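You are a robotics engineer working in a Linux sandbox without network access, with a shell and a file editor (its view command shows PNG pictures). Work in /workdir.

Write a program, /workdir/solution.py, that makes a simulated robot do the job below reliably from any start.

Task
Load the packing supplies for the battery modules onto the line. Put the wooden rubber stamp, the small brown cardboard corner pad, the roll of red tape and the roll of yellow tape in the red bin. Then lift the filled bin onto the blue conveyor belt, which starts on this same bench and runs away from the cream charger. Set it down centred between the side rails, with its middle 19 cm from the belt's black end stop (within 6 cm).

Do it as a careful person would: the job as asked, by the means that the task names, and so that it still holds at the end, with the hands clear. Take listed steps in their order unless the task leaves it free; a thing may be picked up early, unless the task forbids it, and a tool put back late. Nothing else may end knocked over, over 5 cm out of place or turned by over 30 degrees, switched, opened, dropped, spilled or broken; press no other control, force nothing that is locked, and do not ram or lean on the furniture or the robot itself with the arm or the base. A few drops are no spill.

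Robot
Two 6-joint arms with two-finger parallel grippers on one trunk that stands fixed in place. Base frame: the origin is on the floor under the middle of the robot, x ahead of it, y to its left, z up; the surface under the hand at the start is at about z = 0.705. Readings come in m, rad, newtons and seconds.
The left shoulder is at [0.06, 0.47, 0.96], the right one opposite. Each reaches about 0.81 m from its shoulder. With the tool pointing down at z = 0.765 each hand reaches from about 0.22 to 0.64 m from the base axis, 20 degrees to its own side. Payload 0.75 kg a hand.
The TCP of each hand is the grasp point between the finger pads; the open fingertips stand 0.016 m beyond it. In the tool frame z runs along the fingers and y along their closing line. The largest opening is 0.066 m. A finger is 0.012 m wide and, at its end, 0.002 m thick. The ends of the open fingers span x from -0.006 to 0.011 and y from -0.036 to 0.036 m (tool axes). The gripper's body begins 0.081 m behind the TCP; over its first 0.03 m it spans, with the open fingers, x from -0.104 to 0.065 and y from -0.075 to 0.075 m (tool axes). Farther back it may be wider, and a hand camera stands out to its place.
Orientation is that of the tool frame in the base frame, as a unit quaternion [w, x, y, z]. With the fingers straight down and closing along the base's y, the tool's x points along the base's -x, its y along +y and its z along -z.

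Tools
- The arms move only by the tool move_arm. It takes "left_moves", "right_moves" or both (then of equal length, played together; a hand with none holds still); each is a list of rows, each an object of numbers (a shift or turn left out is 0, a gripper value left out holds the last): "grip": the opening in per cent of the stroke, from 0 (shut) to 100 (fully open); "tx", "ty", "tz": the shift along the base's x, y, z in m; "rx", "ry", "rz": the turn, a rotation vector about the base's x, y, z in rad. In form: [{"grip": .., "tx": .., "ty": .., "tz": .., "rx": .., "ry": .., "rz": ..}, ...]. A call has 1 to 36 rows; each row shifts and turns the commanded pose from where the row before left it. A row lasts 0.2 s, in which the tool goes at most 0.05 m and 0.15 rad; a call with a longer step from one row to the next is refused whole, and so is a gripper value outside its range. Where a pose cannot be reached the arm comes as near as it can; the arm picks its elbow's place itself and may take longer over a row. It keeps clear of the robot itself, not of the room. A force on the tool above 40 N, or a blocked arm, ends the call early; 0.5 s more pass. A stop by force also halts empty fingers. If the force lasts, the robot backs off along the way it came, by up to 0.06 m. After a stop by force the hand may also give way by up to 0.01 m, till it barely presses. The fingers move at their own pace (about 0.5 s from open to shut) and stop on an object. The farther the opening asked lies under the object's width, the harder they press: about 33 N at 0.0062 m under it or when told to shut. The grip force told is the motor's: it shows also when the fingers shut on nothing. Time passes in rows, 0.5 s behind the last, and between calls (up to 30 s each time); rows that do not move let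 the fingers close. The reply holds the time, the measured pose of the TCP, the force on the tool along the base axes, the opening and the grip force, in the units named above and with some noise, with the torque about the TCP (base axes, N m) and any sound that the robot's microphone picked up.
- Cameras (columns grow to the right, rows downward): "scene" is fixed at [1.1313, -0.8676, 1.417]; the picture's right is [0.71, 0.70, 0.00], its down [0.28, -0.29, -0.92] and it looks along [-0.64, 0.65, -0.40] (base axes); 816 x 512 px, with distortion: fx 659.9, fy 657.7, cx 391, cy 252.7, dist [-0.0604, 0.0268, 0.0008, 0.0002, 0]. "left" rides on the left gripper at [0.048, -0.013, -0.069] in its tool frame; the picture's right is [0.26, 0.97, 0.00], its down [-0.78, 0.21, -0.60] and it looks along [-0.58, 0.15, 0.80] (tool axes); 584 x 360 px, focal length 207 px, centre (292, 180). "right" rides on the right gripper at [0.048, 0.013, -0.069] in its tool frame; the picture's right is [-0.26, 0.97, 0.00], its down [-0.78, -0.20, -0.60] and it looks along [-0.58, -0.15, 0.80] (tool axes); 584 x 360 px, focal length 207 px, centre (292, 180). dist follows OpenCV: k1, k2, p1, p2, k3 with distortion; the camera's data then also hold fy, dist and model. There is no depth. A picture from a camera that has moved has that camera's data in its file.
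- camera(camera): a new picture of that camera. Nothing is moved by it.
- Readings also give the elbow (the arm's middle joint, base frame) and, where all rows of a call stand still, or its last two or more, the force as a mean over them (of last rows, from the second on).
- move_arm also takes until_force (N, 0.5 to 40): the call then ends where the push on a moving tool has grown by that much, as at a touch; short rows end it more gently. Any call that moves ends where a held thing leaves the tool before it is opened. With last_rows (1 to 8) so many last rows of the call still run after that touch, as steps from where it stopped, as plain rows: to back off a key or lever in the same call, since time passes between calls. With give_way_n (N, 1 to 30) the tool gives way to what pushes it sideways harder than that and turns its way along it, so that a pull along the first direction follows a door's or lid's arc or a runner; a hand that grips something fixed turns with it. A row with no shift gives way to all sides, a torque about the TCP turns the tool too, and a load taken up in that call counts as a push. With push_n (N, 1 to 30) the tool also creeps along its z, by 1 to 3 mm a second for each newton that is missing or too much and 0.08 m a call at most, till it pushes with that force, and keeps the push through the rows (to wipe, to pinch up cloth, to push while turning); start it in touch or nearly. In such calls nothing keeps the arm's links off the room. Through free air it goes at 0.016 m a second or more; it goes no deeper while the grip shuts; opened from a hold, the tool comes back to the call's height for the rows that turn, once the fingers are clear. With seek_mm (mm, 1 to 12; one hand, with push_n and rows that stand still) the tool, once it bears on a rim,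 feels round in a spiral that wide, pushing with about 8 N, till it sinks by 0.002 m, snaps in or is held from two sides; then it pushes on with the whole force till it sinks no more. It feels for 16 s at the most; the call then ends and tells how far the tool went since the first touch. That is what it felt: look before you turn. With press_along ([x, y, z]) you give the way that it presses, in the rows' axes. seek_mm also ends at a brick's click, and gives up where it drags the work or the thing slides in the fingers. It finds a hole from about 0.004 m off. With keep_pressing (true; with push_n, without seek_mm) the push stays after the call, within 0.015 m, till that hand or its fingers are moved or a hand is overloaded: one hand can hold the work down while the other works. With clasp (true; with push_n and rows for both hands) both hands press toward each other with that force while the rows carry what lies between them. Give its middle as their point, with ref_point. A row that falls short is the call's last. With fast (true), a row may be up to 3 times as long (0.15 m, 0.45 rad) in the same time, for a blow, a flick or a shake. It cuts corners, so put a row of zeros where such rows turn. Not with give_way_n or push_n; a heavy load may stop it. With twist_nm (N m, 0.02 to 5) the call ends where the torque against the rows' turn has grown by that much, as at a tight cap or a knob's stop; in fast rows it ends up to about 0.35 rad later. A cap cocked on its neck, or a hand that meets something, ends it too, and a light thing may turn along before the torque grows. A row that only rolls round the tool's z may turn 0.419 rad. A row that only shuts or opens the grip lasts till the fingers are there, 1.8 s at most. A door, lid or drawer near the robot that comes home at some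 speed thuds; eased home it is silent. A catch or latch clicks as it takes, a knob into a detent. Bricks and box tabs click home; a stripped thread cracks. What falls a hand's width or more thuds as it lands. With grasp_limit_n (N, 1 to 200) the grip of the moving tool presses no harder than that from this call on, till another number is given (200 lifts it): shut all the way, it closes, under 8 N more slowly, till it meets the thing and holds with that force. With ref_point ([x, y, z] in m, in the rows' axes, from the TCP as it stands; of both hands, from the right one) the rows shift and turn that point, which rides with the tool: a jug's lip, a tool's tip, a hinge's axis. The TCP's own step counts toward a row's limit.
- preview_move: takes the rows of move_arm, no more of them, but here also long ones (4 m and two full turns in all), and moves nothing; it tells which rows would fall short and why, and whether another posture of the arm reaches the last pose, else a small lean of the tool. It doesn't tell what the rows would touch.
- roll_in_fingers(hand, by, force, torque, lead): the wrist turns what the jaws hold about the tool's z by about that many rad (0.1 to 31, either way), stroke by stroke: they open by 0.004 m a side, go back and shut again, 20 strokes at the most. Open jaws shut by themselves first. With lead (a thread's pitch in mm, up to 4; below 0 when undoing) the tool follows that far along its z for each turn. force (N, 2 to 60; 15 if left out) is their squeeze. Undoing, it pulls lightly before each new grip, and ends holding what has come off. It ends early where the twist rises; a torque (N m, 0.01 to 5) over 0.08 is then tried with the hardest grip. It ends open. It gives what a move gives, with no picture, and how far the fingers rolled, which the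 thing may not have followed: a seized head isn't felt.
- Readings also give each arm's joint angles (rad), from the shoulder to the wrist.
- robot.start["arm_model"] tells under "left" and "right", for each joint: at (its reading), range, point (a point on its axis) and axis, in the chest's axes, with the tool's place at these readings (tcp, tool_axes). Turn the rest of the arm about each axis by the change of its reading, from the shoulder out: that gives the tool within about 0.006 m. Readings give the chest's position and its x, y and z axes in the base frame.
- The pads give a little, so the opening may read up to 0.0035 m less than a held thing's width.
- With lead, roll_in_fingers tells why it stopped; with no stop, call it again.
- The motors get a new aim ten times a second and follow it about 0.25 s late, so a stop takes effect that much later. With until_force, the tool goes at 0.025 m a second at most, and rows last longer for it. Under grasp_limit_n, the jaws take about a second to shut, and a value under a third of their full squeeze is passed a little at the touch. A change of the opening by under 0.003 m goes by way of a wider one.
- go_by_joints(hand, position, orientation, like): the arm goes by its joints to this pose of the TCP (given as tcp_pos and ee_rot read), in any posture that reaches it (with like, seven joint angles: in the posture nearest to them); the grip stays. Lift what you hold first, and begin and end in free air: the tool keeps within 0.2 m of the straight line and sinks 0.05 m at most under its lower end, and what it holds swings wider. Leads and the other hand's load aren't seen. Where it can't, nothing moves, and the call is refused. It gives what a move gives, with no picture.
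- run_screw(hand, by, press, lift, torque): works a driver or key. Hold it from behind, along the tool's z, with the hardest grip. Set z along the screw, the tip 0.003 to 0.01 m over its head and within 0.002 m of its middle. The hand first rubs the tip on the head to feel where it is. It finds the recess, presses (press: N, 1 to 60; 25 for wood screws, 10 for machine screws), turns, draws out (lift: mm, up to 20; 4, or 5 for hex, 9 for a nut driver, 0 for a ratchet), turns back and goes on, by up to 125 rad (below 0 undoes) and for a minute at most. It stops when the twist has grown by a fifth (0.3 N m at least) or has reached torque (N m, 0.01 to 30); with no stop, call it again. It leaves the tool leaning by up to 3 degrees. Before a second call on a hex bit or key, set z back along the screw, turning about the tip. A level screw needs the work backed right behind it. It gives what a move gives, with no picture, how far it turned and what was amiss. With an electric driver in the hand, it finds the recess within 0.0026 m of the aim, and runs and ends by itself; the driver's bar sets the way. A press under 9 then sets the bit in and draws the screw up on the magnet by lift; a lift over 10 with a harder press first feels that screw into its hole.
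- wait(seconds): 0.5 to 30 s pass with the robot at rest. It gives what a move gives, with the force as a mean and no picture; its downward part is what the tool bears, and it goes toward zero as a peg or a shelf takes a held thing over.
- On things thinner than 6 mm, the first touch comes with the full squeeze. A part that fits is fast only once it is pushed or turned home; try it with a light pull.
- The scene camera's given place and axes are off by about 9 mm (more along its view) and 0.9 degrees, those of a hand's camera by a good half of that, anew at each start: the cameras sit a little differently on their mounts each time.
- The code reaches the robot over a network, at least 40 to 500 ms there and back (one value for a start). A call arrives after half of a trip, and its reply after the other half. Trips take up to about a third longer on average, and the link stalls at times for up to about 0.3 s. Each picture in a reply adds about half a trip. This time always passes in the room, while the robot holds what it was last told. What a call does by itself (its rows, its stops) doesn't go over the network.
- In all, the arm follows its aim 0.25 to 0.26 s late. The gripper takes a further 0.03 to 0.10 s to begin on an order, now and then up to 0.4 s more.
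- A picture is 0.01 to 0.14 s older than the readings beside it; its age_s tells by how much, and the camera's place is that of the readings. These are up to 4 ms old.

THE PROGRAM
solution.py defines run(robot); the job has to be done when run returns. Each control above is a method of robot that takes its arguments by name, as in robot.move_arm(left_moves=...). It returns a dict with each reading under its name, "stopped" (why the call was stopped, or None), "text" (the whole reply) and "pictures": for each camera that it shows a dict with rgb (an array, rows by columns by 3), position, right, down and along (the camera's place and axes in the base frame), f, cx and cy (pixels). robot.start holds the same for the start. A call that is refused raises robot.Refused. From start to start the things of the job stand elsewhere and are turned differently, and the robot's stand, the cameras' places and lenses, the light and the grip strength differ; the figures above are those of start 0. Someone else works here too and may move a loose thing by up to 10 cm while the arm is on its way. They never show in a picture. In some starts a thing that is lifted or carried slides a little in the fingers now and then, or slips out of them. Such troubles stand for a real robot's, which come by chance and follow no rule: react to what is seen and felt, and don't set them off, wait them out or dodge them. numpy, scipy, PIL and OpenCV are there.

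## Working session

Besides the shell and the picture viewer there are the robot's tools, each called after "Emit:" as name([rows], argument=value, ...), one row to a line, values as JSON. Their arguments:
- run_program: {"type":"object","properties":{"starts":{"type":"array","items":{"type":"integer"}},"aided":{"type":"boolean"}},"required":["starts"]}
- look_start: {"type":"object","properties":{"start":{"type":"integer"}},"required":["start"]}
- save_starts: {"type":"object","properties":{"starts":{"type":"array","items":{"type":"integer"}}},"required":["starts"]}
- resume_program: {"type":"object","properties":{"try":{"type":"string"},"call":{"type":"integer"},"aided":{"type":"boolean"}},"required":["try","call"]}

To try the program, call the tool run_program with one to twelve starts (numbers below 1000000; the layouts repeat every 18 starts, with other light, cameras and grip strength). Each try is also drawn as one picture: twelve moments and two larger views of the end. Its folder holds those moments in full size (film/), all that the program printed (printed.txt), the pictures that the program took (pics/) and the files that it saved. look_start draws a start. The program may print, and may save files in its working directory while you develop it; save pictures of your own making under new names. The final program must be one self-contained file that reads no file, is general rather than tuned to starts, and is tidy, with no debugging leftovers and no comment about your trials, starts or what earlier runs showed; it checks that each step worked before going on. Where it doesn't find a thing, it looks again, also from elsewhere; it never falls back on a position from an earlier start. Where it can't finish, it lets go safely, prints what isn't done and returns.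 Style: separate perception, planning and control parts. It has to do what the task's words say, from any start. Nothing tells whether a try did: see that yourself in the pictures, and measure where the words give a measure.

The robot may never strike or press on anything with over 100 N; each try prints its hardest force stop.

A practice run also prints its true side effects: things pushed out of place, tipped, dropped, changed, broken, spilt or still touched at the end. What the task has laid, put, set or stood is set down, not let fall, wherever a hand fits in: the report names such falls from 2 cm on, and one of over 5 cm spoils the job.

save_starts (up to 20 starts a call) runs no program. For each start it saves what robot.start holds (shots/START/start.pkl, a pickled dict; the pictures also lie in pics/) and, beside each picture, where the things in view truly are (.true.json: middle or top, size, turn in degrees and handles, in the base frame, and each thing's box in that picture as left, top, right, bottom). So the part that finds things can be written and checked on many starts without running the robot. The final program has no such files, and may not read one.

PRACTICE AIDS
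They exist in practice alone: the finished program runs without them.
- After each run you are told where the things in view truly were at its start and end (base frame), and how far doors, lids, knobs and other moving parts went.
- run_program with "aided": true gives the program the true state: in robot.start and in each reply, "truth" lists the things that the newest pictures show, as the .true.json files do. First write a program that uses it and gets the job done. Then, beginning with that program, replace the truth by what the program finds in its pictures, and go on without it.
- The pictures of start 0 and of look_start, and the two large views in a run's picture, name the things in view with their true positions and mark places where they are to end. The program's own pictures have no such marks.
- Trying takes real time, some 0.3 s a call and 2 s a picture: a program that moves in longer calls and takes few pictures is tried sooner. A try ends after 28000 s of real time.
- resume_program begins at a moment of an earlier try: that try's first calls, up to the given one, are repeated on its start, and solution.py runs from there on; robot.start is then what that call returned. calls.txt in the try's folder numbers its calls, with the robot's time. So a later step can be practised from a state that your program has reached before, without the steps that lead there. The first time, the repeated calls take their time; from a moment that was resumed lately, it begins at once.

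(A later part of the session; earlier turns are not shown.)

```bash
cd /workdir/dev; cat parts/c_perception*
```

```text
# ======================================================================================
# Perception
# ======================================================================================

def ramp(value, low, high):
    return np.clip((value - low) / (high - low), 0, 1)


def likeness(*differences):
    return 1 - np.minimum(1, np.sqrt(sum(difference ** 2 for difference in differences)))


# Cues run from 0 to 1. They are drawn from log(red / green), log(green / blue) and log(green / white).
CUES = {
    "red": lambda r, y, g: ramp(r - 0.5 * np.maximum(y, 0), 0.05, 0.6),
    "yellow": lambda r, y, g: ramp(y - np.maximum(r, 0), 0.05, 0.5),
    "blue": lambda r, y, g: ramp(-y, 0.05, 0.4),
    "card": lambda r, y, g: likeness((r - 0.21) / 0.2, (y - 0.21) / 0.2, np.maximum(0, g + 0.35) / 0.45),
    "wood": lambda r, y, g: likeness((r - 0.27) / 0.27, (y - 0.34) / 0.32),
    "pine": lambda r, y, g: ramp(r + y, 0.04, 0.12) * ramp(-abs(r - y), -0.3, -0.15),
    "board": lambda r, y, g: 0.7 * ramp(g + r, -0.9, 0.1) + 0.3 * likeness((r - 0.08) / 0.11, (y - 0.09) / 0.11),
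    "dark": lambda r, y, g: ramp(-g - np.maximum(0, np.maximum(r, -y)), 0.35, 1.35),
}

Edges = namedtuple("Edges", "points pixels normals gains cues")
Edges.__doc__ = "Outline points, their pixels and outward normals, the normal pixel shift for a shift of the point, their cues."


def subset(edges, index):
    return Edges(*(field[index] for field in edges))


def log_colour(rgb):
    return np.log(cv2.GaussianBlur(rgb.astype(np.float32), (0, 0), 0.8) + 10)


def white_of(pictures):
    """The log colour of the bright neutral surfaces in one camera's pictures."""
    colours = np.vstack([log_colour(picture["rgb"])[::3, ::3].reshape(-1, 3) for picture in pictures])
    colours = colours[colours[:, 1] > np.percentile(colours[:, 1], 90) - 0.5]
    tints, cast = colours - colours[:, 1:2], np.zeros(3)
    for tolerance in (0.2, 0.08, 0.05):
        neutral = abs(tints - cast).max(1) < tolerance
        cast = np.median(tints[neutral], axis=0)
    return cast + np.percentile(colours[neutral, 1], 70)


def stated_frame(picture):
    axes = np.transpose([picture["right"], picture["down"], picture["along"]])
    return pose(picture["position"], Rotation.from_matrix(axes).as_rotvec())


class View:
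    """One picture, seen through the present estimate of its camera's pose."""

    def __init__(self, picture, camera):
        self.camera = camera
        self.size = np.array(picture["rgb"].shape[1::-1])
        self.matrix = np.array([[picture["f"], 0, picture["cx"]], [0, picture.get("fy", picture["f"]), picture["cy"]], [0, 0, 1.0]])
        self.distortion = np.array(picture.get("dist", np.zeros(5)), float)
        logs = log_colour(picture["rgb"]) - camera.white
        red, green, blue = np.moveaxis(logs, -1, 0)
        self.colour = np.exp([red, green, blue])
        self.cues = np.array([cue(red - green, green - blue, green) for cue in CUES.values()], np.float32)

    @property
    def eye(self):
        return origin(self.camera.frame)

    def project(self, points):
        """Pixels of the points; those behind the camera land far outside the picture."""
        x, y, z = np.moveaxis((points - self.eye) @ self.camera.frame[:3, :3], -1, 0)
        x, y = np.where(z > 0.01, x, 10) / np.maximum(z, 0.01), y / np.maximum(z, 0.01)
        if self.distortion.any():
            k1, k2, p1, p2, k3 = self.distortion
            r2 = np.minimum(x * x + y * y, 1)
            scale = 1 + r2 * (k1 + r2 * (k2 + r2 * k3))
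            x, y = x * scale + 2 * p1 * x * y + p2 * (r2 + 2 * x * x), y * scale + p1 * (r2 + 2 * y * y) + 2 * p2 * x * y
        return np.stack([x, y], -1) * self.matrix.diagonal()[:2] + self.matrix[:2, 2] - 0.5

    def rays(self, pixels):
        plane = cv2.undistortPoints((pixels + 0.5).reshape(-1, 1, 2), self.matrix, self.distortion).reshape(-1, 2)
        return unit(np.c_[plane, np.ones(len(plane))]) @ self.camera.frame[:3, :3].T

    def holds(self, pixels, margin=1):
        u, v = pixels[..., 0], pixels[..., 1]
        return (u > margin) & (v > margin) & (u < self.size[0] - 1 - margin) & (v < self.size[1] - 1 - margin)

    def cue_at(self, cues, pixels):
        index = np.clip(pixels + 0.5, 0, self.size - 1).astype(int)
        return self.cues[cues, index[..., 1], index[..., 0]]

    def unhidden(self, points, things):
        rays, distance = unit(points - self.eye), norm(points - self.eye, axis=1)
        return np.all([thing.depth(self.eye, rays) > distance - 0.004 for thing in things] + [distance > 0], axis=0)

    def outline(self, thing, others=(), whole=False):
        """The thing's edges in the picture, and the share that they make of all that face the camera."""
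        shape, eye = thing.shape, (self.eye - origin(thing.frame)) @ thing.frame[:3, :3]
        facing = dot((eye - shape.creases[:, 0])[:, None], shape.creases[:, 2:])
        creases = shape.creases[facing[:, 0] * facing[:, 1] < 0]
        shown = dot(eye - shape.marks[:, 0], shape.marks[:, 2]) > 0
        rows = np.vstack([creases, shape.marks[shown]])
        painted = np.arange(len(rows)) >= len(creases)
        cues = np.array([list(CUES).index(cue) for cue in [shape.cue] * len(creases) + list(shape.mark_cues[shown])], int)
        across = unit(np.cross(rows[:, 0] - eye, rows[:, 1]))
        across *= np.sign(dot(across, rows[:, 3] + rows[:, 2] * ~painted[:, None]))[:, None]
        points = transform(thing.frame, rows[:, 0])
        tangents, across = rows[:, 1] @ thing.frame[:3, :3].T, across @ thing.frame[:3, :3].T

        rays, aside = unit(points - self.eye), across * 2.5 / self.matrix[0, 0]
        keep = self.unhidden(points, [thing]) & (painted | np.isinf(thing.depth(self.eye, unit(rays + aside), True)))
        total = max(1, keep.sum())
        pixels = self.project(points)
        keep &= whole | self.holds(pixels, 3)
        distance = norm(points - self.eye, axis=1)
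        for other in others:
            if other is not thing and keep.any():
                inner, outer = (other.depth(self.eye, unit(rays + side * aside)) for side in (-1.2, 1.2))
                keep &= self.unhidden(points, [other]) & (np.minimum(inner, outer) > distance - 0.015)
                if other.shape.cue == shape.cue:
                    keep &= painted | np.isinf(outer)

        normals = unit(self.project(points + 1e-4 * tangents) - pixels)[:, ::-1] * (1, -1)
        gains = dot(self.project(points + 1e-4 * across) - pixels, normals)[:, None] / 1e-4
        return subset(Edges(points, pixels, normals * np.sign(gains), across * abs(gains), cues), keep), keep.sum() / total

    def contrast(self, edges, moves, slack=0.0):
        """For each move of the edges, how well the cues fall across them, give or take slack metres."""
        if not len(edges.points):
            return np.zeros(len(moves))
        edges = subset(edges, slice(None, None, 1 + len(edges.points) // 120))
        pixels = self.project(transform(moves, edges.points))
        aside = edges.normals * np.clip(slack * norm(edges.gains, axis=1, keepdims=True), 2.0, 12.0)
        fall = self.cue_at(edges.cues, pixels - aside) - self.cue_at(edges.cues, pixels + aside)
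        return (np.clip(fall / 0.45, -0.4, 1) * self.holds(pixels, 3)).mean(-1)

    def match(self, edges, reach):
        """How far along its normal each edge point finds its colour edge, and whether it finds one."""
        offsets = np.arange(-reach - 2, reach + 2.01, 0.5)
        lines = edges.pixels[:, None] + offsets[:, None] * edges.normals[:, None]
        where, inside = [lines[..., 1], lines[..., 0]], self.holds(lines)
        cue = map_coordinates(self.cues, [edges.cues[:, None] + 0 * offsets, *where], order=1, mode="nearest")
        fall = (cue[:, :-6] - cue[:, 6:]) * inside[:, :-6] * inside[:, 6:]
        offsets = offsets[3:-3]
        best = np.argmax(np.minimum(fall, 0.5) * np.exp(-0.5 * (offsets / reach) ** 2) + 0.2 * fall, axis=1)
        found = (fall[np.arange(len(best)), best] > 0.12) & (best > 0) & (best < len(offsets) - 1)
        colour = np.array([map_coordinates(channel, where, order=1, mode="nearest") for channel in self.colour])
        steepness = ((colour[..., 2:-4] - colour[..., 4:-2]) ** 2).sum(0) * (abs(offsets - offsets[best, None]) <= 1.5)
        return dot(steepness, offsets) / np.maximum(steepness.sum(1), 1e-12), found

    def colouring(self, shape, frames, others=()):
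        """How well the picture has the shape's colours at each of the poses; hidden probes count a little."""
        scores = []
        for cue, probes in shape.probes.items():
            points = transform(frames, probes)
            pixels = self.project(points)
            shown = self.holds(pixels) & self.unhidden(points.reshape(-1, 3), others).reshape(points.shape[:-1])
            scores.append(np.where(shown, self.cue_at(list(CUES).index(cue), pixels), 0.3).mean(-1))
        return np.min(scores, axis=0)

    def evidence(self, thing, others):
        """The share of the thing's outline that is in sight, and the share of that which the picture bears out."""
        edges, shown = self.outline(thing, others)
        return (shown, self.match(edges, 3)[1].mean()) if len(edges.points) >= 8 else (0.0, 0.0)


def fit_freely(views, thing, screens):
    """The thing at the pose near its last one, at any tilt, at which its outline best fits all the views."""
    shape, middle = thing.shape, origin(thing.frame) + thing.shape.height / 2 * Z

    def scores(frame, moves, slack, others=()):
        outlines = (view.outline(Thing(thing.name, shape, frame=frame), others, whole=not others) for view in views)
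        return sum(view.contrast(edges, moves, slack) * np.sqrt(shown) for view, (edges, shown) in zip(views, outlines))

    shifts, rough, fine = pose(combinations(steps(0.08, 0.02), steps(0.08, 0.02), steps(0.04, 0.02))), [], []
    for turn in combinations(steps(30 * DEG, 15 * DEG), steps(45 * DEG, 15 * DEG), steps(45 * DEG, 15 * DEG)):
        frame = turned_about(middle, thing.frame[:3, :3] @ turn) @ thing.frame
        frame = raised(frame, BENCH_Z + PALLET_HEIGHT - transform(frame, shape.skin)[:, 2].min())
        score = scores(frame, shifts, 0.02)
        rough.append((score.max(), shifts[score.argmax()] @ frame))
    ways = combinations(*[(0, -1, 1)] * 6)
    for _, frame in sorted(rough, key=lambda option: -option[0])[:12]:
        for cell in np.repeat((0.012, 0.006, 0.003, 0.0015), 3):
            moves = pose(cell * ways[:, 3:]) @ turned_about(origin(frame) + shape.height / 2 * Z, cell / shape.radius * ways[:, :3])
            score = scores(frame, moves, cell, screens)
            frame = moves[score.argmax()] @ frame
        fine.append((score.max(), frame))
    return Thing(thing.name, shape, frame=max(fine, key=lambda option: option[0])[1])


class Estimator:
    """An error-state Kalman filter over blocks of six corrections each. A block takes its correction by nudge()."""

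    def __init__(self, blocks):
        self.slots = {block: slice(6 * i, 6 * i + 6) for i, block in enumerate(blocks)}
        self.covariance = np.diag(np.concatenate(list(blocks.values())) ** 2)
        self.pending = np.zeros(len(self.covariance))

    def fade(self, block, keep, sigma):
        """Keep a share of what is known about the block, and add new uncertainty."""
        slot = self.slots[block]
        self.covariance[slot] *= keep
        self.covariance[:, slot] *= keep
        self.covariance[slot, slot] += np.diag(np.square(sigma))
        self.pending[slot] *= keep

    def shift(self, change):
        self.pending += change
        for block, slot in self.slots.items():
            block.nudge(change[slot])

    def spread(self, jacobians):
        """A matrix over all blocks from the matrices of some."""
        full = np.zeros((len(next(iter(jacobians.values()))), len(self.pending)))
        for block, jacobian in jacobians.items():
            if block in self.slots:
                full[:, self.slots[block]] = jacobian
        return full

    def uncertainty(self, camera):
        jacobian = self.spread(camera.jacobians())
        return np.sqrt(np.diag(jacobian @ self.covariance @ jacobian.T))

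    def explain(self, camera, twist):
        """Make the likeliest change that moves the camera by the twist."""
        jacobian = self.spread(camera.jacobians())
        self.shift(self.covariance @ jacobian.T @ np.linalg.solve(jacobian @ self.covariance @ jacobian.T, twist))

    def fit(self, view, things, others, reaches, commit=True):
        """Draw the camera and the things onto the picture's edges, searching ever fewer pixels away."""
        prior = information = inv(self.covariance)
        for reach in reaches:
            rows, offsets, weights = [], [], []
            by_camera = self.spread(view.camera.jacobians())
            for thing in things:
                edges = view.outline(thing, others)[0]
                if len(edges.points) >= 8:
                    offset, found = view.match(edges, reach)
                    edges = subset(edges, found)
                    own, camera = (np.hstack([np.cross(edges.points - pivot, edges.gains), edges.gains])
                                   for pivot in (origin(thing.frame), view.eye))
                    rows.append(self.spread({thing: own}) - camera @ by_camera)
                    offsets.append(offset[found])
                    weights.append(np.full(found.sum(), min(1.0, 30 / len(found))))
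            if not rows:
                break
            rows, offsets, weights = np.vstack(rows), np.concatenate(offsets), np.concatenate(weights)
            change = np.zeros(len(self.pending))
            for _ in range(5):
                trust = weights / (1 + ((offsets - rows @ change) / (0.4 * reach)) ** 2) ** 2
                information = rows.T @ (rows * trust[:, None]) + prior
                change = np.linalg.solve(information, rows.T @ (trust * offsets) - prior @ self.pending)
            self.shift(change)
        if commit:
            self.covariance = inv((information + information.T) / 2)
            self.pending[:] = 0


def sigmas(tilt, yaw, across, height):
    """Uncertainties of a twist, from degrees and millimetres."""
    return np.array([tilt * DEG, tilt * DEG, yaw * DEG, across / 1000, across / 1000, height / 1000])


class FixedCamera:
    def __init__(self, frame, white):
        self.frame, self.white = frame, white

    def nudge(self, twist):
        self.frame = nudged(self.frame, twist)

    def jacobians(self):
        return {self: np.eye(6)}


class JointError:
    """What the true joint angles have more than their readings."""

    def __init__(self):
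        self.angles = np.zeros(6)

    def nudge(self, change):
        self.angles = self.angles + change


class Hand:
    """Where a gripper and its camera truly are, and what the gripper holds."""
    BIAS_SIGMA = np.array([1.2, 1.2, 1.2, 3.5, 3.5, 3.5]) * DEG
    DRIFT_SIGMA = np.array([0.3, 0.35, 0.35, 0.6, 0.6, 0.6]) * DEG
< truncated lines 290-342 >
...its pictures."""
        self.white = white_of(pictures)
        camera = FixedCamera(self.mount, self.white)
        view = View(dict(pictures[0], rgb=np.max([picture["rgb"] for picture in pictures], axis=0)), camera)
        fingers = Thing("fingertips", fingertip_shape(), frame=np.eye(4))
        estimator = Estimator({camera: sigmas(0.3, 0.3, 4, 4)})
        shifts = combinations(*[steps(0.0135, 0.0015)] * 3)
        best = shifts[np.argmax(view.contrast(view.outline(fingers)[0], pose(-shifts), 0.001))]
        estimator.shift(np.r_[0, 0, 0, best])
        estimator.fit(view, [fingers], [], (6, 4, 3, 2))
        self.mount = camera.frame


class World:
    """All that is known about the room, kept up to date from pictures."""
    NEWLY_FOUND = sigmas(0.1, 10, 50, 1)
    SET_DOWN = sigmas(0.5, 8, 8, 1)
    IN_HAND = sigmas(5, 3, 6, 8)

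    def __init__(self, start):
        self.hands = {side: Hand(side, start) for side in ("left", "right")}
        picture = start["pictures"]["scene"]
        self.scene = FixedCamera(stated_frame(picture), white_of([picture]))
        self.pallet = Thing("pallet", PALLET, loose=False)
        self.conveyor = Thing("conveyor", CONVEYOR, loose=False)
        self.charger = Thing("charger", CHARGER, loose=False)
        self.bin = Thing("red bin", BIN)
        self.supplies = [Thing("rubber stamp", *STAMP_FORMS), Thing("corner pad", PAD, PAD_ON_EDGE),
                         Thing("red tape", *tape_shapes("red")), Thing("yellow tape", *tape_shapes("yellow"))]
        self.things = [self.bin, self.pallet, self.conveyor, self.charger, *self.supplies]
        self.doubt()

    def doubt(self):
        """Keep the estimates, but trust them no more than at the start."""
        blocks = {self.scene: sigmas(0.9, 0.9, 12, 12), **{thing: self.NEWLY_FOUND for thing in self.things}}
        for hand in self.hands.values():
            blocks.update({hand.bias: hand.BIAS_SIGMA, hand.drift: hand.DRIFT_SIGMA})
        self.estimator = Estimator(blocks)

    # ---- What is where

    def placed(self, *leave_out):
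        return [thing for thing in self.things if thing.frame is not None and thing not in leave_out]

    def is_in_bin(self, thing):
        if thing.frame is None or self.bin.frame is None or thing is self.bin:
            return False
        x, y, z = origin(inv(self.bin.frame) @ thing.frame)
        return abs(x) < BIN_X and abs(y) < BIN_Y and -0.01 < z < BIN_HEIGHT - 0.02

    @property
    def bin_is_full(self):
        return all(self.is_in_bin(item) for item in self.supplies)

    def riding_on(self, thing):
        """The thing and all that goes where it goes."""
        return [thing] + [item for item in self.supplies if thing is self.bin and self.is_in_bin(item)]

    def floor_at(self, xy, thing):
        """The height at which the thing would rest with its middle at each xy."""
        floor = np.full(np.shape(xy)[:-1], BENCH_Z + PALLET_HEIGHT * (self.pallet.frame is None))
        for other in self.placed(*self.riding_on(thing)):
            if not other.loose or (thing in self.supplies and not other.missing and (other is self.bin or other.shape.is_flat)):
                piece = other.pieces()[-1 if other is self.bin else other.shape.body_count * (other is self.charger)]
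                up = other.frame[:3, 2]
                top = ((piece @ up).max() - xy @ up[:2]) / up[2]
                floor = np.where(footprint_distance(piece, xy) < 0, np.maximum(floor, top), floor)
        return floor if thing.loose else np.full_like(floor, BENCH_Z)

    def move(self, thing, frame):
        riders = self.riding_on(thing)[1:]
        for rider in riders:
            rider.frame = frame @ inv(thing.frame) @ rider.frame
        thing.frame = frame

    def read(self, reading):
        for hand in self.hands.values():
            hand.read(reading)
            if hand.held:
                self.move(hand.held, hand.tool @ hand.hold)

    def take(self, hand, thing):
        hand.held, hand.hold, hand.taken_from = thing, inv(hand.tool) @ thing.frame, thing.frame

    def let_go(self, hand):
        """The held thing comes to rest on what lies under it."""
        thing, hand.held = hand.held, None
        self._settle(thing)

    def _settle(self, thing):
        position = origin(thing.frame)
        self.move(thing, level_pose((*position[:2], self.floor_at(position[:2], thing)), heading(thing.frame)))
        for rider in self.riding_on(thing):
            self.estimator.fade(rider, 0, self.SET_DOWN)

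    # ---- Pictures

    def digest(self, picture, camera, focus=None):
        """Bring the camera and the things into line with a picture; the focus is searched for with more care."""
        carried = [rider for hand in self.hands.values() if hand.held for rider in self.riding_on(hand.held)]
        packed = {item: inv(self.bin.frame) @ item.frame for item in self.riding_on(self.bin)[1:]}
        landmarks = [thing for thing in self.placed(focus, *carried, *self.supplies) if not thing.missing]
        view = self._orient(picture, camera, landmarks, commit=False)
        for thing in self.things:
            if thing in self.supplies and self.pallet.frame is None:
                break
            if thing in packed:
                thing.frame = self.bin.frame @ packed[thing]
            thing.seen = thing is focus if thing in carried else self._track(view, thing, thing is focus)
            if thing.seen and thing not in landmarks and thing not in self.supplies:
                self.estimator.fit(view, [t for t in self.things if t is thing or t in landmarks], self._screens(), (9, 6), commit=False)
        self.estimator.fit(view, [thing for thing in self.things if thing.seen], self._screens(), (5, 3, 2, 2))
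        for item, place in packed.items():
            if not item.seen:
                item.frame = self.bin.frame @ place
        return view

    def digest_carried_bin(self, picture, hand):
        """Measure how the bin hangs in the hand. Its wall stays between the fingers; a poor fit changes nothing."""
        before = {thing: inv(self.bin.frame) @ thing.frame for thing in self.riding_on(self.bin)}
        self._age(self.scene)
        edges = View(picture, self.scene).outline(self.bin, self._screens())[0]
        slips = combinations(steps(30 * DEG, 3 * DEG), steps(9 * DEG, 3 * DEG), steps(0.02, 0.01))
        moves = raised(turned_about(origin(hand.tool), slips[:, :2] @ self.bin.frame[:3, :2].T), slips[:, 2])
        scores = View(picture, self.scene).contrast(edges, moves, 0.005) - norm(slips * (0.5, 0.8, 5), axis=1)
        self.bin.frame = moves[scores.argmax()] @ self.bin.frame
        self.estimator.fade(self.bin, 0, self.IN_HAND)
        if self.digest(picture, self.scene, self.bin).evidence(self.bin, self._screens())[1] > 0.55:
            hold = inv(hand.tool) @ self.bin.frame
            across = origin(inv(hold))[0]
            hand.hold = hold @ pose((across - np.copysign(BIN_WALL_X, across)) * X)
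        for thing, place in before.items():
            thing.frame = hand.tool @ hand.hold @ place

    def digest_stray_bin(self, shots):
        """Find the bin near its last place at any tilt, from pictures and their cameras that show it together."""
        views = [self._orient(picture, camera, [thing for thing in self.placed() if not thing.loose]) for picture, camera in shots]
        screens = [other for other in self._screens() if other not in self.riding_on(self.bin)]
        trial = fit_freely(views, self.bin, screens)
        shown, agreed = np.transpose([view.evidence(trial, screens) for view in views])
        if shown @ agreed > max(0.45, 0.72 * shown.sum()):
            self.move(self.bin, trial.frame)
            self.bin.missing = False
            self.estimator.fade(self.bin, 0, self.IN_HAND)
            for view in views:
                self.estimator.fit(view, [self.bin], screens, (5, 3, 2))
            if slope(self.bin.frame) < 4 * DEG:
                self._settle(self.bin)

    def _screens(self):
        return [thing for thing in self.placed() if not thing.missing] + self._robot

    def _orient(self, picture, camera, landmarks, commit=True):
        """A view of the picture, with its camera brought into line with the landmarks."""
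        view = View(picture, camera)
        self._age(camera)
        if landmarks and camera is not self.scene:
            self._aim(view, landmarks)
        self.estimator.fit(view, landmarks, self._screens(), (9, 6, 4), commit)
        return view

    def _age(self, camera):
        """Let what is known grow a little stale, and the hand's error change with its posture."""
        self._robot = [part for hand in self.hands.values() for part in hand.parts()]
        for thing in self.placed():
            self.estimator.fade(thing, 1, sigmas(0.02, 0.7, 1.2, 0.1) if thing.loose else sigmas(0.005, 0.03, 0.2, 0.02))
        if camera is not self.scene:
            keep = np.exp(-norm(camera.angles - camera.angles_at_look) - 0.02)
            self.estimator.fade(camera.drift, keep, np.sqrt(1 - keep ** 2) * camera.DRIFT_SIGMA)
            camera.drift.angles, camera.angles_at_look = keep * camera.drift.angles, camera.angles

    def _aim(self, view, landmarks):
        """While the camera's direction is poorly known, try out turns of it."""
        span = 3 * self.estimator.uncertainty(view.camera)[:3].max()
        if span > 3.5 * DEG:
            turns = combinations(*[steps(min(span, 9 * DEG), DEG)] * 3)
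            moves = turned_about(view.eye, -turns)
            outlines = [view.outline(thing, self._screens())[0] for thing in landmarks]
            score = sum(view.contrast(edges, moves, 0.006) * np.sqrt(len(edges.points)) for edges in outlines)
            self.estimator.explain(view.camera, np.r_[turns[np.argmax(score - norm(turns, axis=1))], 0, 0, 0])

    def _track(self, view, thing, wanted):
        """Find the thing near its last place, else anywhere in the picture; tell whether it is seen.

        What has been seen in the bin is looked for only there, and is not missed: shade and other things may hide it.
        """
        shown, packed = 0.0, self.is_in_bin(thing) and not thing.missing
        if thing.frame is not None:
            shown, agreed = view.evidence(thing, self._screens())
            if not thing.missing and not wanted and (shown < 0.4 or agreed > 0.5):
                return shown > 0.1 and agreed > 0.5
            trial = self._search(view, thing, thing.shape, thing.frame, 0.024, 24 * DEG if thing.loose else 0, self._screens())[1]
            in_sight, agreed = view.evidence(trial, self._screens_for(thing))
            if in_sight > (0.5 if thing.missing else 0.15) and agreed > 0.6 and not thing.is_ruled_out_at(trial.frame):
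                twist, thing.missing = twist_between(thing.frame, trial.frame), False
                self.estimator.fade(thing, 1, abs(twist) / 2)
                self.estimator.shift(self.estimator.spread({thing: twist[None]})[0])
                return True
            if not thing.missing and shown < 0.15:
                return False
        trial = self._detect(view, thing, thing.forms if wanted and thing.missing else [thing.shape])
        if trial and (self.is_in_bin(trial) or not packed):
            thing.shape, thing.frame, thing.missing = trial.shape, trial.frame, False
            self.estimator.fade(thing, 0, self.NEWLY_FOUND)
            return True
        thing.missing |= shown > 0.5 and thing.loose and not packed
        return False

    def _screens_for(self, thing):
        return [other for other in self._screens() if other is not thing]

    def _detect(self, view, thing, forms):
        """The best place for the thing in the whole picture, if any is good enough."""
        screens, best, best_score = self._screens_for(thing), None, 0.22
        yaw = 0.0 if thing.frame is None else heading(thing.frame)
        for shape in forms:
            radius = 0.028 if thing in self.supplies else 0.09
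            for seed in self._seeds(view, thing, shape, radius, screens):
                spread = np.pi / shape.symmetry if thing.loose else 10 * DEG
                score, trial = self._search(view, thing, shape, level_pose(seed, yaw), radius, spread)
                if score > 0.15 and not thing.is_ruled_out_at(trial.frame):
                    shown, agreed = view.evidence(trial, screens)
                    score = view.contrast(view.outline(trial, screens)[0], np.eye(4)[None])[0] * np.sqrt(shown)
                    colouring = view.colouring(shape, trial.frame, screens)
                    score *= np.sqrt(colouring)
                    if score > best_score and colouring > 0.42 and agreed > 0.65 and shown * agreed > shape.proof:
                        best, best_score = trial, score
        return best

    def _seeds(self, view, thing, shape, spacing, screens):
        """Places, a spacing apart, where the picture has the colour that the shape would have there."""
        xy = combinations(*(np.arange(*limits, 0.008) for limits in WORK_AREA))
        places = np.c_[xy, self.floor_at(xy, thing)]
        score = view.colouring(shape, pose(places))
        places, seeds = places[np.argsort(-score)[:(score > 0.4).sum()]], []
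        if thing in self.supplies:
            places = places[view.unhidden(places + shape.height * Z, screens)]
        while len(places) and len(seeds) < 60:
            seeds.append(places[0])
            places = places[norm(places - places[0], axis=1) > spacing]
        return seeds

    def _search(self, view, thing, shape, frame, radius, spread, screens=()):
        """Slide and turn the shape on its floor, in ever finer steps, to where its outline fits best.

        Of yaws that fit alike, the one that a known thing last had wins.
        """
        cell, loyalty = min(radius / 6, 0.01), 0.04 * (thing.frame is not None)
        screens = [other for other in screens if other is not thing]
        for _ in range(3):
            shifts = combinations(steps(radius, cell), steps(radius, cell), [0])
            shifts = shifts[norm(shifts, axis=1) < radius * 1.05]
            angle = 1.4 * cell / shape.radius
            best = -np.inf, frame
            for yaw in sorted(steps(spread + angle / 2, angle), key=abs) if shape.symmetry < 24 else [0]:
                turned = turned_about(origin(frame), yaw * Z) @ frame
                edges = view.outline(Thing(thing.name, shape, frame=turned), screens, whole=not screens)[0]
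                scores = view.contrast(edges, pose(shifts), 0.7 * cell) - 0.3 * norm(shifts, axis=1) - loyalty * abs(yaw)
                if scores.max() > best[0]:
                    best = scores.max(), pose(shifts[scores.argmax()]) @ turned
            frame, radius, spread, cell = best[1], 1.2 * cell, 0.7 * angle, cell / 2.5
            if best[0] < 0.15:
                break
        return best[0], Thing(thing.name, shape, frame=frame)
```

```bash
cd /workdir/dev; sed -n 285,345p parts/c_perception.py; cat parts/d_planning.py
```

```text
class Hand:
    """Where a gripper and its camera truly are, and what the gripper holds."""
    BIAS_SIGMA = np.array([1.2, 1.2, 1.2, 3.5, 3.5, 3.5]) * DEG
    DRIFT_SIGMA = np.array([0.3, 0.35, 0.35, 0.6, 0.6, 0.6]) * DEG

    def __init__(self, side, start):
        self.side, self.sign = side, 1 if side == "left" else -1
        self.chain = Chain(start["arm_model"][side], start["chest position"])
        self.bias, self.drift = JointError(), JointError()
        self.white = self.held = self.hold = self.taken_from = None
        self._solved = None, None
        self.read(start)
        self.angles_at_look = self.angles
        self.mount = inv(self.tool) @ stated_frame(start["pictures"][side])

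    def read(self, reading):
        self.angles = np.array(reading[self.side + "_joint angles"])[Chain.JOINTS]
        self.opening = reading[self.side + "_width"]

    @property
    def error(self):
        return self.bias.angles + self.drift.angles

    @property
    def feels_load(self):
        """Whether the opening is what it should be with the held thing between the fingers."""
        least, most = self.held.shape.handle.widths
        return least < self.opening < most

    def _kinematics(self):
        angles = self.angles + self.error
        if not np.array_equal(angles, self._solved[0]):
            self._solved = angles, self.chain.forward(angles)
        return self._solved[1]

    @property
    def tool(self):
        return self._kinematics()[0]

    @property
    def frame(self):
        return self.tool @ self.mount

    def jacobians(self):
        jacobian = self._kinematics()[1].copy()
        jacobian[3:] += np.cross(jacobian[:3].T, origin(self.frame) - origin(self.tool)).T
        return {self.bias: jacobian, self.drift: jacobian}

    def parts(self):
        """The gripper and the arm, as things that may stand in a camera's way."""
        shoulder, elbow, _, wrist = self._kinematics()[2][1:5]
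        block = box(*[(-0.04, 0.04)] * 3)
        links = Shape(bulk=[np.vstack([a + block, b + block]) for a, b in ((shoulder, elbow), (elbow, wrist))])
        return [Thing("gripper", gripper_shape(self.sign, round(self.opening, 3)), frame=self.tool), Thing("arm", links, frame=np.eye(4))]

    def calibrate(self, pictures):
        """Find the camera's colour cast, and its place on the gripper from the open fingers in its pictures."""
        self.white = white_of(pictures)
        camera = FixedCamera(self.mount, self.white)
        view = View(dict(pictures[0], rgb=np.max([picture["rgb"] for picture in pictures], axis=0)), camera)

# ======================================================================================
# Planning
# ======================================================================================

YAW_COUNT = 24
YAWS = np.arange(YAW_COUNT) * 2 * np.pi / YAW_COUNT
HANDOVER_COST, SLIDE_COST = 3.0, 3.0
WANTED_GAP = 0.014
TRAVEL_GAP = 0.025
SIGHT_ASIDE = 0.032

# How far ahead of the robot the bin is best filled, and where each supply goes best in it: along the base's x and y from its middle.
LOADING_X = 0.49
PACKING = {"rubber stamp": (-0.105, -0.045), "corner pad": (0.055, 0.0), "red tape": (-0.075, 0.04), "yellow tape": (-0.02, -0.03)}

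Plan = namedtuple("Plan", "hand grip cost shift", defaults=(None,))
Plan.__doc__ = "Which hand takes a thing, the tool's pose in the thing's frame, the cost, and how far the thing is slid if it is."


def tool_pose(settings):
    """Tool poses from x, y, z, yaw, sideways lean, and tilt about the closing line."""
    settings = np.asarray(settings, float)
    turn = Rotation.from_euler("ZXY", settings[..., 3:].reshape(-1, 3)).as_rotvec()
    return pose(settings[..., :3], turn.reshape(settings[..., 3:].shape)) @ FINGERS_DOWN


def posture(hand, tools):
    """The wrist's distance from the shoulder, its bend, the forearm's roll and the tool's spin."""
    pointing, closing = tools[..., :3, 2], tools[..., :3, 1]
    reach = origin(tools) - WRIST_LENGTH * pointing - hand.chain.shoulder
    distance, sideways = norm(reach, axis=-1), unit(np.cross(Z, reach))
    stretch = np.minimum(distance / ARM_LENGTH, 1)[..., None]
    forearm = unit(reach) * stretch + np.cross(sideways, unit(reach)) * np.sqrt(1 - stretch ** 2)
    hinge = unit(np.cross(forearm, pointing))
    bend, roll = np.arccos(np.clip([dot(forearm, pointing), dot(hinge, sideways)], -1, 1))
    return distance, bend, roll, np.arctan2(dot(np.cross(closing, hinge), pointing), dot(hinge, closing))


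def settings_of(hand, tool):
    """The inverse of tool_pose, with the yaw counted the way that the wrist can turn."""
    yaw, lean, tilt = Rotation.from_matrix((tool @ FINGERS_DOWN)[:3, :3]).as_euler("ZXY")
    reach = origin(tool) - hand.chain.shoulder
    rough_yaw = np.arctan2(reach[1], reach[0]) + posture(hand, tool)[3]
    return np.r_[origin(tool), rough_yaw + wrap(yaw - rough_yaw), lean, tilt]


def excess(value, start, scale):
    """A cost that begins at start, is 1 a scale farther, and has no end beyond one scale and a half."""
    over = np.maximum((value - start) / scale, 0)
    return np.where(over > 1.5, np.inf, over ** 2)


def strain(hand, tools, with_spin=True):
    """How near the arm is to its limits."""
    distance, bend, roll, spin = posture(hand, tools)
    cost = (excess(distance, 0.545, 0.02) + excess(bend, 27 * DEG, -10 * DEG) + excess(bend, 105 * DEG, 10 * DEG)
            + excess(roll, 60 * DEG, 25 * DEG))
    return cost + excess(abs(spin), 140 * DEG, 15 * DEG) + 0.05 * spin ** 2 if with_spin else cost


def within_reach(hand, tools):
    """The poses, tilted about the TCP by the least that lets the arm reach them."""
    tilts = np.array(sorted(steps(40 * DEG, DEG), key=abs))
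    position = origin(tools)[:, None]
    tilted = turned_about(position, unit(np.cross(Z, position - hand.chain.shoulder)) * tilts[:, None]) @ tools[:, None]
    return tilted[np.arange(len(tools)), np.isfinite(strain(hand, tilted, with_spin=False)).argmax(1)]


def detour(hand, tools):
    """A small cost that settles near ties in favour of the pose that the hand is at."""
    turn = norm(tools[..., :3, :3] - hand.tool[:3, :3], axis=(-2, -1))
    return np.minimum(0.5, turn + 10 * norm((origin(tools) - origin(hand.tool))[..., :2], axis=-1))


def crowding(gap, wanted=WANTED_GAP):
    return 4 * excess(gap, wanted, -(wanted + 0.0025) / 1.5)


class Room:
    """The free distance from any point to what stands about. Each piece counts from its top down to the bench."""
    LOW, HIGH, CELL, CAP = np.array([0.1, -0.72, BENCH_Z]), np.array([0.95, 0.82, 0.96]), 0.003, 0.04

    def __init__(self, world, *leave_out):
        axes = [np.arange(low, high, self.CELL) for low, high in zip(self.LOW, self.HIGH)]
        self.field = np.empty([len(axis) for axis in axes], np.float16)
        self.field[:] = np.minimum(axes[2] - BENCH_Z, self.CAP)
        for piece in [ROBOT_BASE] + [piece for thing in world.placed(*leave_out) for piece in thing.pieces()]:
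            low, high = (np.clip((bound - self.LOW) / self.CELL, 0, None).astype(int)
                         for bound in (piece.min(0) - self.CAP, piece.max(0) + self.CAP + self.CELL))
            part = slice(low[0], high[0]), slice(low[1], high[1]), slice(0, high[2])
            xs, ys, zs = (axis[cut] for axis, cut in zip(axes, part))
            beside = footprint_distance(piece, np.stack(np.meshgrid(xs, ys, indexing="ij"), -1))[..., None]
            above = zs - piece[:, 2].max()
            self.field[part] = np.minimum(self.field[part], np.where(above > 0, np.hypot(np.maximum(beside, 0), above), beside))

    def clearance(self, frames, points, floor=-np.inf):
        """The least free distance of the points at each of the frames; a floor under them does not count."""
        floor = np.broadcast_to(floor, frames.shape[:-2]).reshape(-1, 1)
        flat, gaps = frames.reshape(-1, 4, 4), [np.empty(0)]
        for i in range(0, len(flat), 2000):
            moved = transform(flat[i:i + 2000], points)
            moved[..., 2] = np.maximum(moved[..., 2], floor[i:i + 2000] + WANTED_GAP)
            cells = ((moved - self.LOW) / self.CELL + 0.5).astype(int)
            gaps.append(self.field.ravel()[np.ravel_multi_index(np.moveaxis(cells, -1, 0), self.field.shape, mode="clip")].min(1))
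        return np.concatenate(gaps).reshape(frames.shape[:-2])


def handling(hand, room, frames, grips, opening):
    """The cost of having the open hand at each grip on a thing that stands at each of the frames."""
    skin, costs = gripper_shape(hand.sign, opening).skin, [np.empty((0, len(grips)))]
    flat = frames.reshape(-1, 4, 4)
    for i in range(0, len(flat), 200):
        tools = flat[i:i + 200, None] @ grips
        cost = strain(hand, tools)
        able = np.isfinite(cost)
        cost[able] += crowding(room.clearance(tools[able], skin, flat[i + able.nonzero()[0], 2, 3]))
        costs.append(cost)
    return np.vstack(costs).reshape(frames.shape[:-2] + (len(grips),))


# ---- The supplies

def grips_on(shape):
    """The tool poses, in a supply's frame, at which it may be taken, and how awkward each is."""
    handle = shape.handle
    point, yaw, lean, tilt, shift = combinations(
        range(len(handle.points)), handle.yaws, steps(handle.max_lean, 8 * DEG), steps(40 * DEG, 10 * DEG), steps(handle.slack, 0.003)).T
    points = np.array(handle.points)[point.astype(int)]
    lift = np.outer(0.35 * handle.opening * abs(np.sin(lean)), Z)
    grips = tool_pose(np.c_[points + lift, yaw, lean, tilt]) @ pose(np.outer(shift, Y) - (PAD_MIDDLE_X, 0, FINGER_REACH - handle.depth))
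    return grips, (tilt / (30 * DEG)) ** 2 + (lean / (9 * DEG)) ** 2 + (shift / 0.004) ** 2 + (points[:, 0] / 0.025) ** 2


def slots_in_bin(world, item):
    """Places for the item in the bin's frame, on its floor or on a flat thing in it, and how unwelcome each is."""
    piles = [origin(inv(world.bin.frame) @ other.frame) + other.shape.height * Z for other in world.riding_on(world.bin)[1:]
             if other is not item and other.shape.is_flat]
    places = np.vstack([combinations(steps(0.06, 0.012), steps(0.12, 0.012), [BIN_FLOOR]), *piles])
    offsets = places @ world.bin.frame[:2, :3].T
    unwelcome = norm(offsets - PACKING[item.name], axis=1) / 0.03 + 6 * (places[:, 2] > 2 * BIN_FLOOR)
    for other in world.supplies:
        if other is not item and not world.is_in_bin(other):
            overlap = item.shape.radius + other.shape.radius - norm(offsets - PACKING[other.name], axis=1)
            unwelcome += np.maximum(overlap, 0) / 0.02
    return places, unwelcome


def handover_spots(world):
    """Places on the pallet's boards, in its frame, that both hands may reach."""
    places = combinations(np.add.outer(np.mean(PALLET_BOARDS, axis=1), steps(0.03, 0.015)).ravel(), steps(0.16, 0.02), [PALLET_HEIGHT])
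    positions = transform(world.pallet.frame, places)
    usable = footprint_distance(np.vstack(world.bin.pieces()), positions) > 0.03
    for hand in world.hands.values():
        usable &= norm((positions - hand.chain.shoulder)[:, :2], axis=1) < 0.71
    return places[usable]


class Transfer:
    """The ways of bringing one supply into the bin: directly, or by a spot where the other hand takes it over."""

    def __init__(self, world, item):
        self.world, self.item, shape = world, item, item.shape
        slots, unwelcome = slots_in_bin(world, item)
        self.slots, self.spots = (level_pose(places[:, None], YAWS) for places in (slots, handover_spots(world)))
        self.grips, awkwardness = grips_on(shape)
        room = Room(world, item)
        setting = {hand: self._setting_costs(hand, room, self.grips) for hand in world.hands.values()}
        onward = np.full(self.spots.shape[:2], np.inf)
        for costs in setting.values():
            finish = awkwardness + (costs[:len(slots)] + unwelcome[:, None, None]).min((0, 1))
            onward = np.minimum(onward, (costs[len(slots):] + finish).min(-1))
        onward = np.tile(onward.reshape(-1, shape.symmetry, YAW_COUNT // shape.symmetry).min(1), shape.symmetry)
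        self.rest_costs = np.vstack([np.outer(unwelcome, np.ones(YAW_COUNT)), onward + HANDOVER_COST])
        self.grip_costs = {hand: awkwardness + (costs + self.rest_costs[..., None]).min((0, 1)) for hand, costs in setting.items()}

    def _rests(self):
        return np.vstack([self.world.bin.frame @ self.slots, self.world.pallet.frame @ self.spots])

    def _setting_costs(self, hand, room, grips):
        """The cost of setting the item down, by place, yaw and grip."""
        rests, shape = self._rests(), self.item.shape
        crowded = crowding(room.clearance(rests, shape.skin, rests[..., 2, 3]))
        costs, fits = np.repeat(crowded[..., None], len(grips), -1), np.isfinite(crowded)
        costs[fits] += handling(hand, room, rests[fits], grips, shape.handle.opening)
        return costs

    def _taking_costs(self, hand, room, frames):
        """All grips on the item, and the cost of each with the item at each of the frames."""
        shape = self.item.shape
        grips = (level_pose((0, 0, 0), YAWS[::YAW_COUNT // shape.symmetry])[:, None] @ self.grips).reshape(-1, 4, 4)
        return grips, handling(hand, room, frames, grips, shape.handle.opening) + np.tile(self.grip_costs[hand], shape.symmetry)

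    def pick(self):
        """The best hand and grip for the item as it stands now."""
        room, plans = Room(self.world, self.item), []
        for hand in self.grip_costs:
            grips, costs = self._taking_costs(hand, room, self.item.frame)
            costs += detour(hand, self.item.frame @ grips)
            plans.append(Plan(hand, grips[costs.argmin()], costs.min()))
        return min(plans, key=lambda plan: plan.cost)

    def slide(self):
        """The best way of sliding the item, under the shut fingertips, to where the fingers fit round it."""
        world, item, room = self.world, self.item, Room(self.world, self.item)
        shifts = combinations(steps(0.24, 0.02), steps(0.08, 0.01), [0])
        ways = pose(np.linspace(0, shifts, 17, axis=1)) @ item.frame
        gaps = room.clearance(ways, item.shape.skin, item.frame[2, 3])
        usable = ((gaps >= np.minimum(gaps[:, :1], 0.003)) & (abs(world.floor_at(origin(ways)[..., :2], item) - item.frame[2, 3]) < 0.008)).all(1)
        usable &= (norm(shifts, axis=1) > 0.015) & (ways[:, -1, 0, 3] - item.shape.radius > world.charger.frame[0, 3] + BENCH_EDGE_X)
        shifts, ways = shifts[usable], ways[usable]
        gains = np.min([self._taking_costs(hand, room, ways[:, -1])[1].min(1) for hand in self.grip_costs], axis=0)
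        settings = combinations([0], [0], [item.shape.height], YAWS, [0], steps(30 * DEG, 10 * DEG))
        presses, plans = tool_pose(settings) @ pose((-PAD_MIDDLE_X, 0, -FINGER_REACH)), [Plan(None, None, np.inf)]
        for best in np.argsort(gains + norm(shifts, axis=1) / 0.05)[:20]:
            for hand in self.grip_costs:
                costs = handling(hand, room, ways[best], presses, 0.0).max(0) + (settings[:, 5] / (20 * DEG)) ** 2
                costs += SLIDE_COST + gains[best] + norm(shifts[best]) / 0.05 + detour(hand, item.frame @ presses)
                plans.append(Plan(hand, presses[costs.argmin()], costs.min(), shifts[best]))
        return min(plans, key=lambda plan: plan.cost)

    def place(self, hand):
        """The best pose for setting down the item as the hand holds it now, and its cost."""
        rests, grip = self._rests(), inv(hand.hold)
        costs = self._setting_costs(hand, Room(self.world, self.item), grip[None])[..., 0] + self.rest_costs + detour(hand, rests @ grip)
        return rests.reshape(-1, 4, 4)[costs.argmin()], costs.min()


# ---- Ways through the air

def between(*stations, pace=0.02):
    """Rows of settings from station to station, at most a pace apart in place and four paces in angle."""
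    legs = [np.linspace(a, b, 2 + int(max(norm(b[:3] - a[:3]), norm(b[3:] - a[3:]) / 4) / pace))[1:] for a, b in zip(stations, stations[1:])]
    return np.vstack(legs)


def straight_way(hand, goal, pace):
    return within_reach(hand, tool_pose(between(settings_of(hand, hand.tool), settings_of(hand, goal), pace=pace)))


def way_over(world, hand, goal):
    """Up, across and down to the goal. A load crosses at the least height that is clear for it and the hand."""
    room, skin = Room(world, *world.riding_on(hand.held)), gripper_shape(hand.sign, FULL_OPENING).skin
    if hand.held:
        skin = np.vstack([skin, transform(hand.hold, hand.held.shape.skin)])
    start, end = settings_of(hand, hand.tool), settings_of(hand, goal)
    for height in (min if hand.held else max)(start[2], end[2]) + np.arange(0, 0.35, 0.01):
        first, last = (np.r_[station[:2], max(height, station[2]), station[3:]] for station in (start, end))
        if room.clearance(within_reach(hand, tool_pose(between(first, first, last, pace=0.01))), skin).min() > TRAVEL_GAP:
            break
    return within_reach(hand, tool_pose(between(start, first, last, end)))


def over_grip(hand, tool, height):
    """A pose over the grip to look from. It is lower for a hand so tilted that its camera would lose sight of the place."""
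    return within_reach(hand, raised(tool, min(height, SIGHT_ASIDE / max(-tool[2, 0], 0.01)))[None])[0]


def viewpoints(world, thing):
    """Hands and tool poses to look for a thing from: over its last place first, then all over the bench."""
    places = combinations((0.36, 0.52), steps(0.42, 0.21), [1.0])
    if thing.frame is not None:
        last = np.r_[origin(thing.frame)[:2], 1.0]
        places = np.vstack([last, places[np.argsort(norm(places - last, axis=1))]])
    for turn in (0, np.pi / 2):
        for place in places:
            hand = min(world.hands.values(), key=lambda hand: norm(place - hand.chain.shoulder))
            reach = place - hand.chain.shoulder
            position = hand.chain.shoulder + reach * np.clip(norm(reach), 0.33, 0.52) / norm(reach)
            yield hand, tool_pose([*position, np.arctan2(reach[1], reach[0]) + turn * hand.sign, 0, 0])


# ---- The bin

def bin_goals(world):
    """Where the bin is to stand next: on the pallet while it is filled, then on the belt. Either end may lead."""
    if world.bin_is_full:
        return world.conveyor.frame @ level_pose(BELT_HEIGHT * Z, np.array([0, np.pi]))
    toward_robot = np.clip(world.pallet.frame[0, 3] - LOADING_X, 0.075, 0.135)
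    return world.pallet.frame @ level_pose((-toward_robot, 0.115, PALLET_HEIGHT), np.array([-np.pi, np.pi]) / 2)


def bin_is_at_goal(world):
    """Whether the bin stands at one of its goals; on the belt it has to be closer across than along."""
    slack = (0.015, 0.025) if world.bin_is_full else (0.025, 0.025)
    errors = [twist_between(goal, world.bin.frame) for goal in bin_goals(world)]
    return any((abs(error[3:5]) < slack).all() and norm(error[:3]) < 10 * DEG for error in errors)


def bin_grips():
    """Grips on the long walls. They lean outward, as the wall gives way under the load by that much."""
    side, flip, offset, tilt = combinations((-1, 1), (-1, 1), steps(0.02, 0.02), steps(21 * DEG, 7 * DEG)).T
    position = np.c_[side * BIN_WALL_X, offset, np.full(len(side), BIN_HEIGHT - BIN_GRIP_DEPTH)]
    return tool_pose(np.c_[position, flip * np.pi / 2, side * flip * BIN_SAG, tilt]), (tilt / (18 * DEG)) ** 2 + (offset / 0.02) ** 2


def plan_carry(world, hand, grips, grip_costs):
    """The best of the grips for bringing the bin to one of its goals, its level poses on the way, and the cost."""
    room = Room(world, *world.riding_on(world.bin))
    xy, highest_corner = origin(world.bin.frame)[:2], world.bin.pieces()[-1][:, 2].max() - BIN_FLOOR
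    start, floor = np.r_[xy, highest_corner, heading(world.bin.frame)], world.floor_at(xy, world.bin)
    aside_x, aside_y, turned, lift = combinations(steps(0.12, 0.03), steps(0.16, 0.04), (0, 0.5, 0.8, 1), (0.025, 0.04, 0.07, 0.11)).T
    options = []
    for goal in bin_goals(world):
        end = np.r_[origin(goal), start[3] + wrap(heading(goal) - start[3])]
        stations = np.tile([start, (start + end) / 2, end], (len(lift), 1, 1))
        stations[:, 1] += np.c_[aside_x, aside_y, 0 * lift, (turned - 0.5) * (end[3] - start[3])]
        stations[..., 2] = max(floor, end[2]) + lift[:, None]
        samples = np.vstack([np.linspace(stations[:, i], stations[:, i + 1], 12) for i in (0, 1)])
        crowded = crowding(room.clearance(level_pose(samples[..., :3], samples[..., 3]), BIN.skin), TRAVEL_GAP)
        length = norm(np.diff(stations * (1, 1, 1, 0.1), axis=1), axis=-1).sum(1)
        costs = (crowded.max(0) + crowded.mean(0) + lift / 0.025 + length / 0.1)[:, None] + grip_costs
        costs += handling(hand, room, goal, grips, BIN.handle.opening)
        for station in stations.swapaxes(0, 1):
            costs += strain(hand, level_pose(station[:, :3], station[:, 3])[:, None] @ grips) / 2
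        for way, grip in zip(*np.unravel_index(np.argsort(costs, axis=None)[:min(400, np.isfinite(costs).sum())], costs.shape)):
            rows = between(start, *stations[way], end, pace=0.012)
            frames = level_pose(rows[:, :3], rows[:, 3])
            if np.isfinite(strain(hand, frames @ grips[grip])).all():
                options.append((grips[grip], frames, costs[way, grip]))
                break
    return min(options, key=lambda option: option[2], default=(None, None, np.inf))


def plan_bin_grip(world):
    grips, awkwardness = bin_grips()
    room, plans = Room(world, world.bin), []
    for hand in world.hands.values():
        costs = awkwardness + handling(hand, room, world.bin.frame, grips, BIN.handle.opening) + detour(hand, world.bin.frame @ grips)
        able = np.isfinite(costs)
        grip, _, cost = plan_carry(world, hand, grips[able], costs[able])
        plans.append(Plan(hand, grip, cost))
    return min(plans, key=lambda plan: plan.cost)
```

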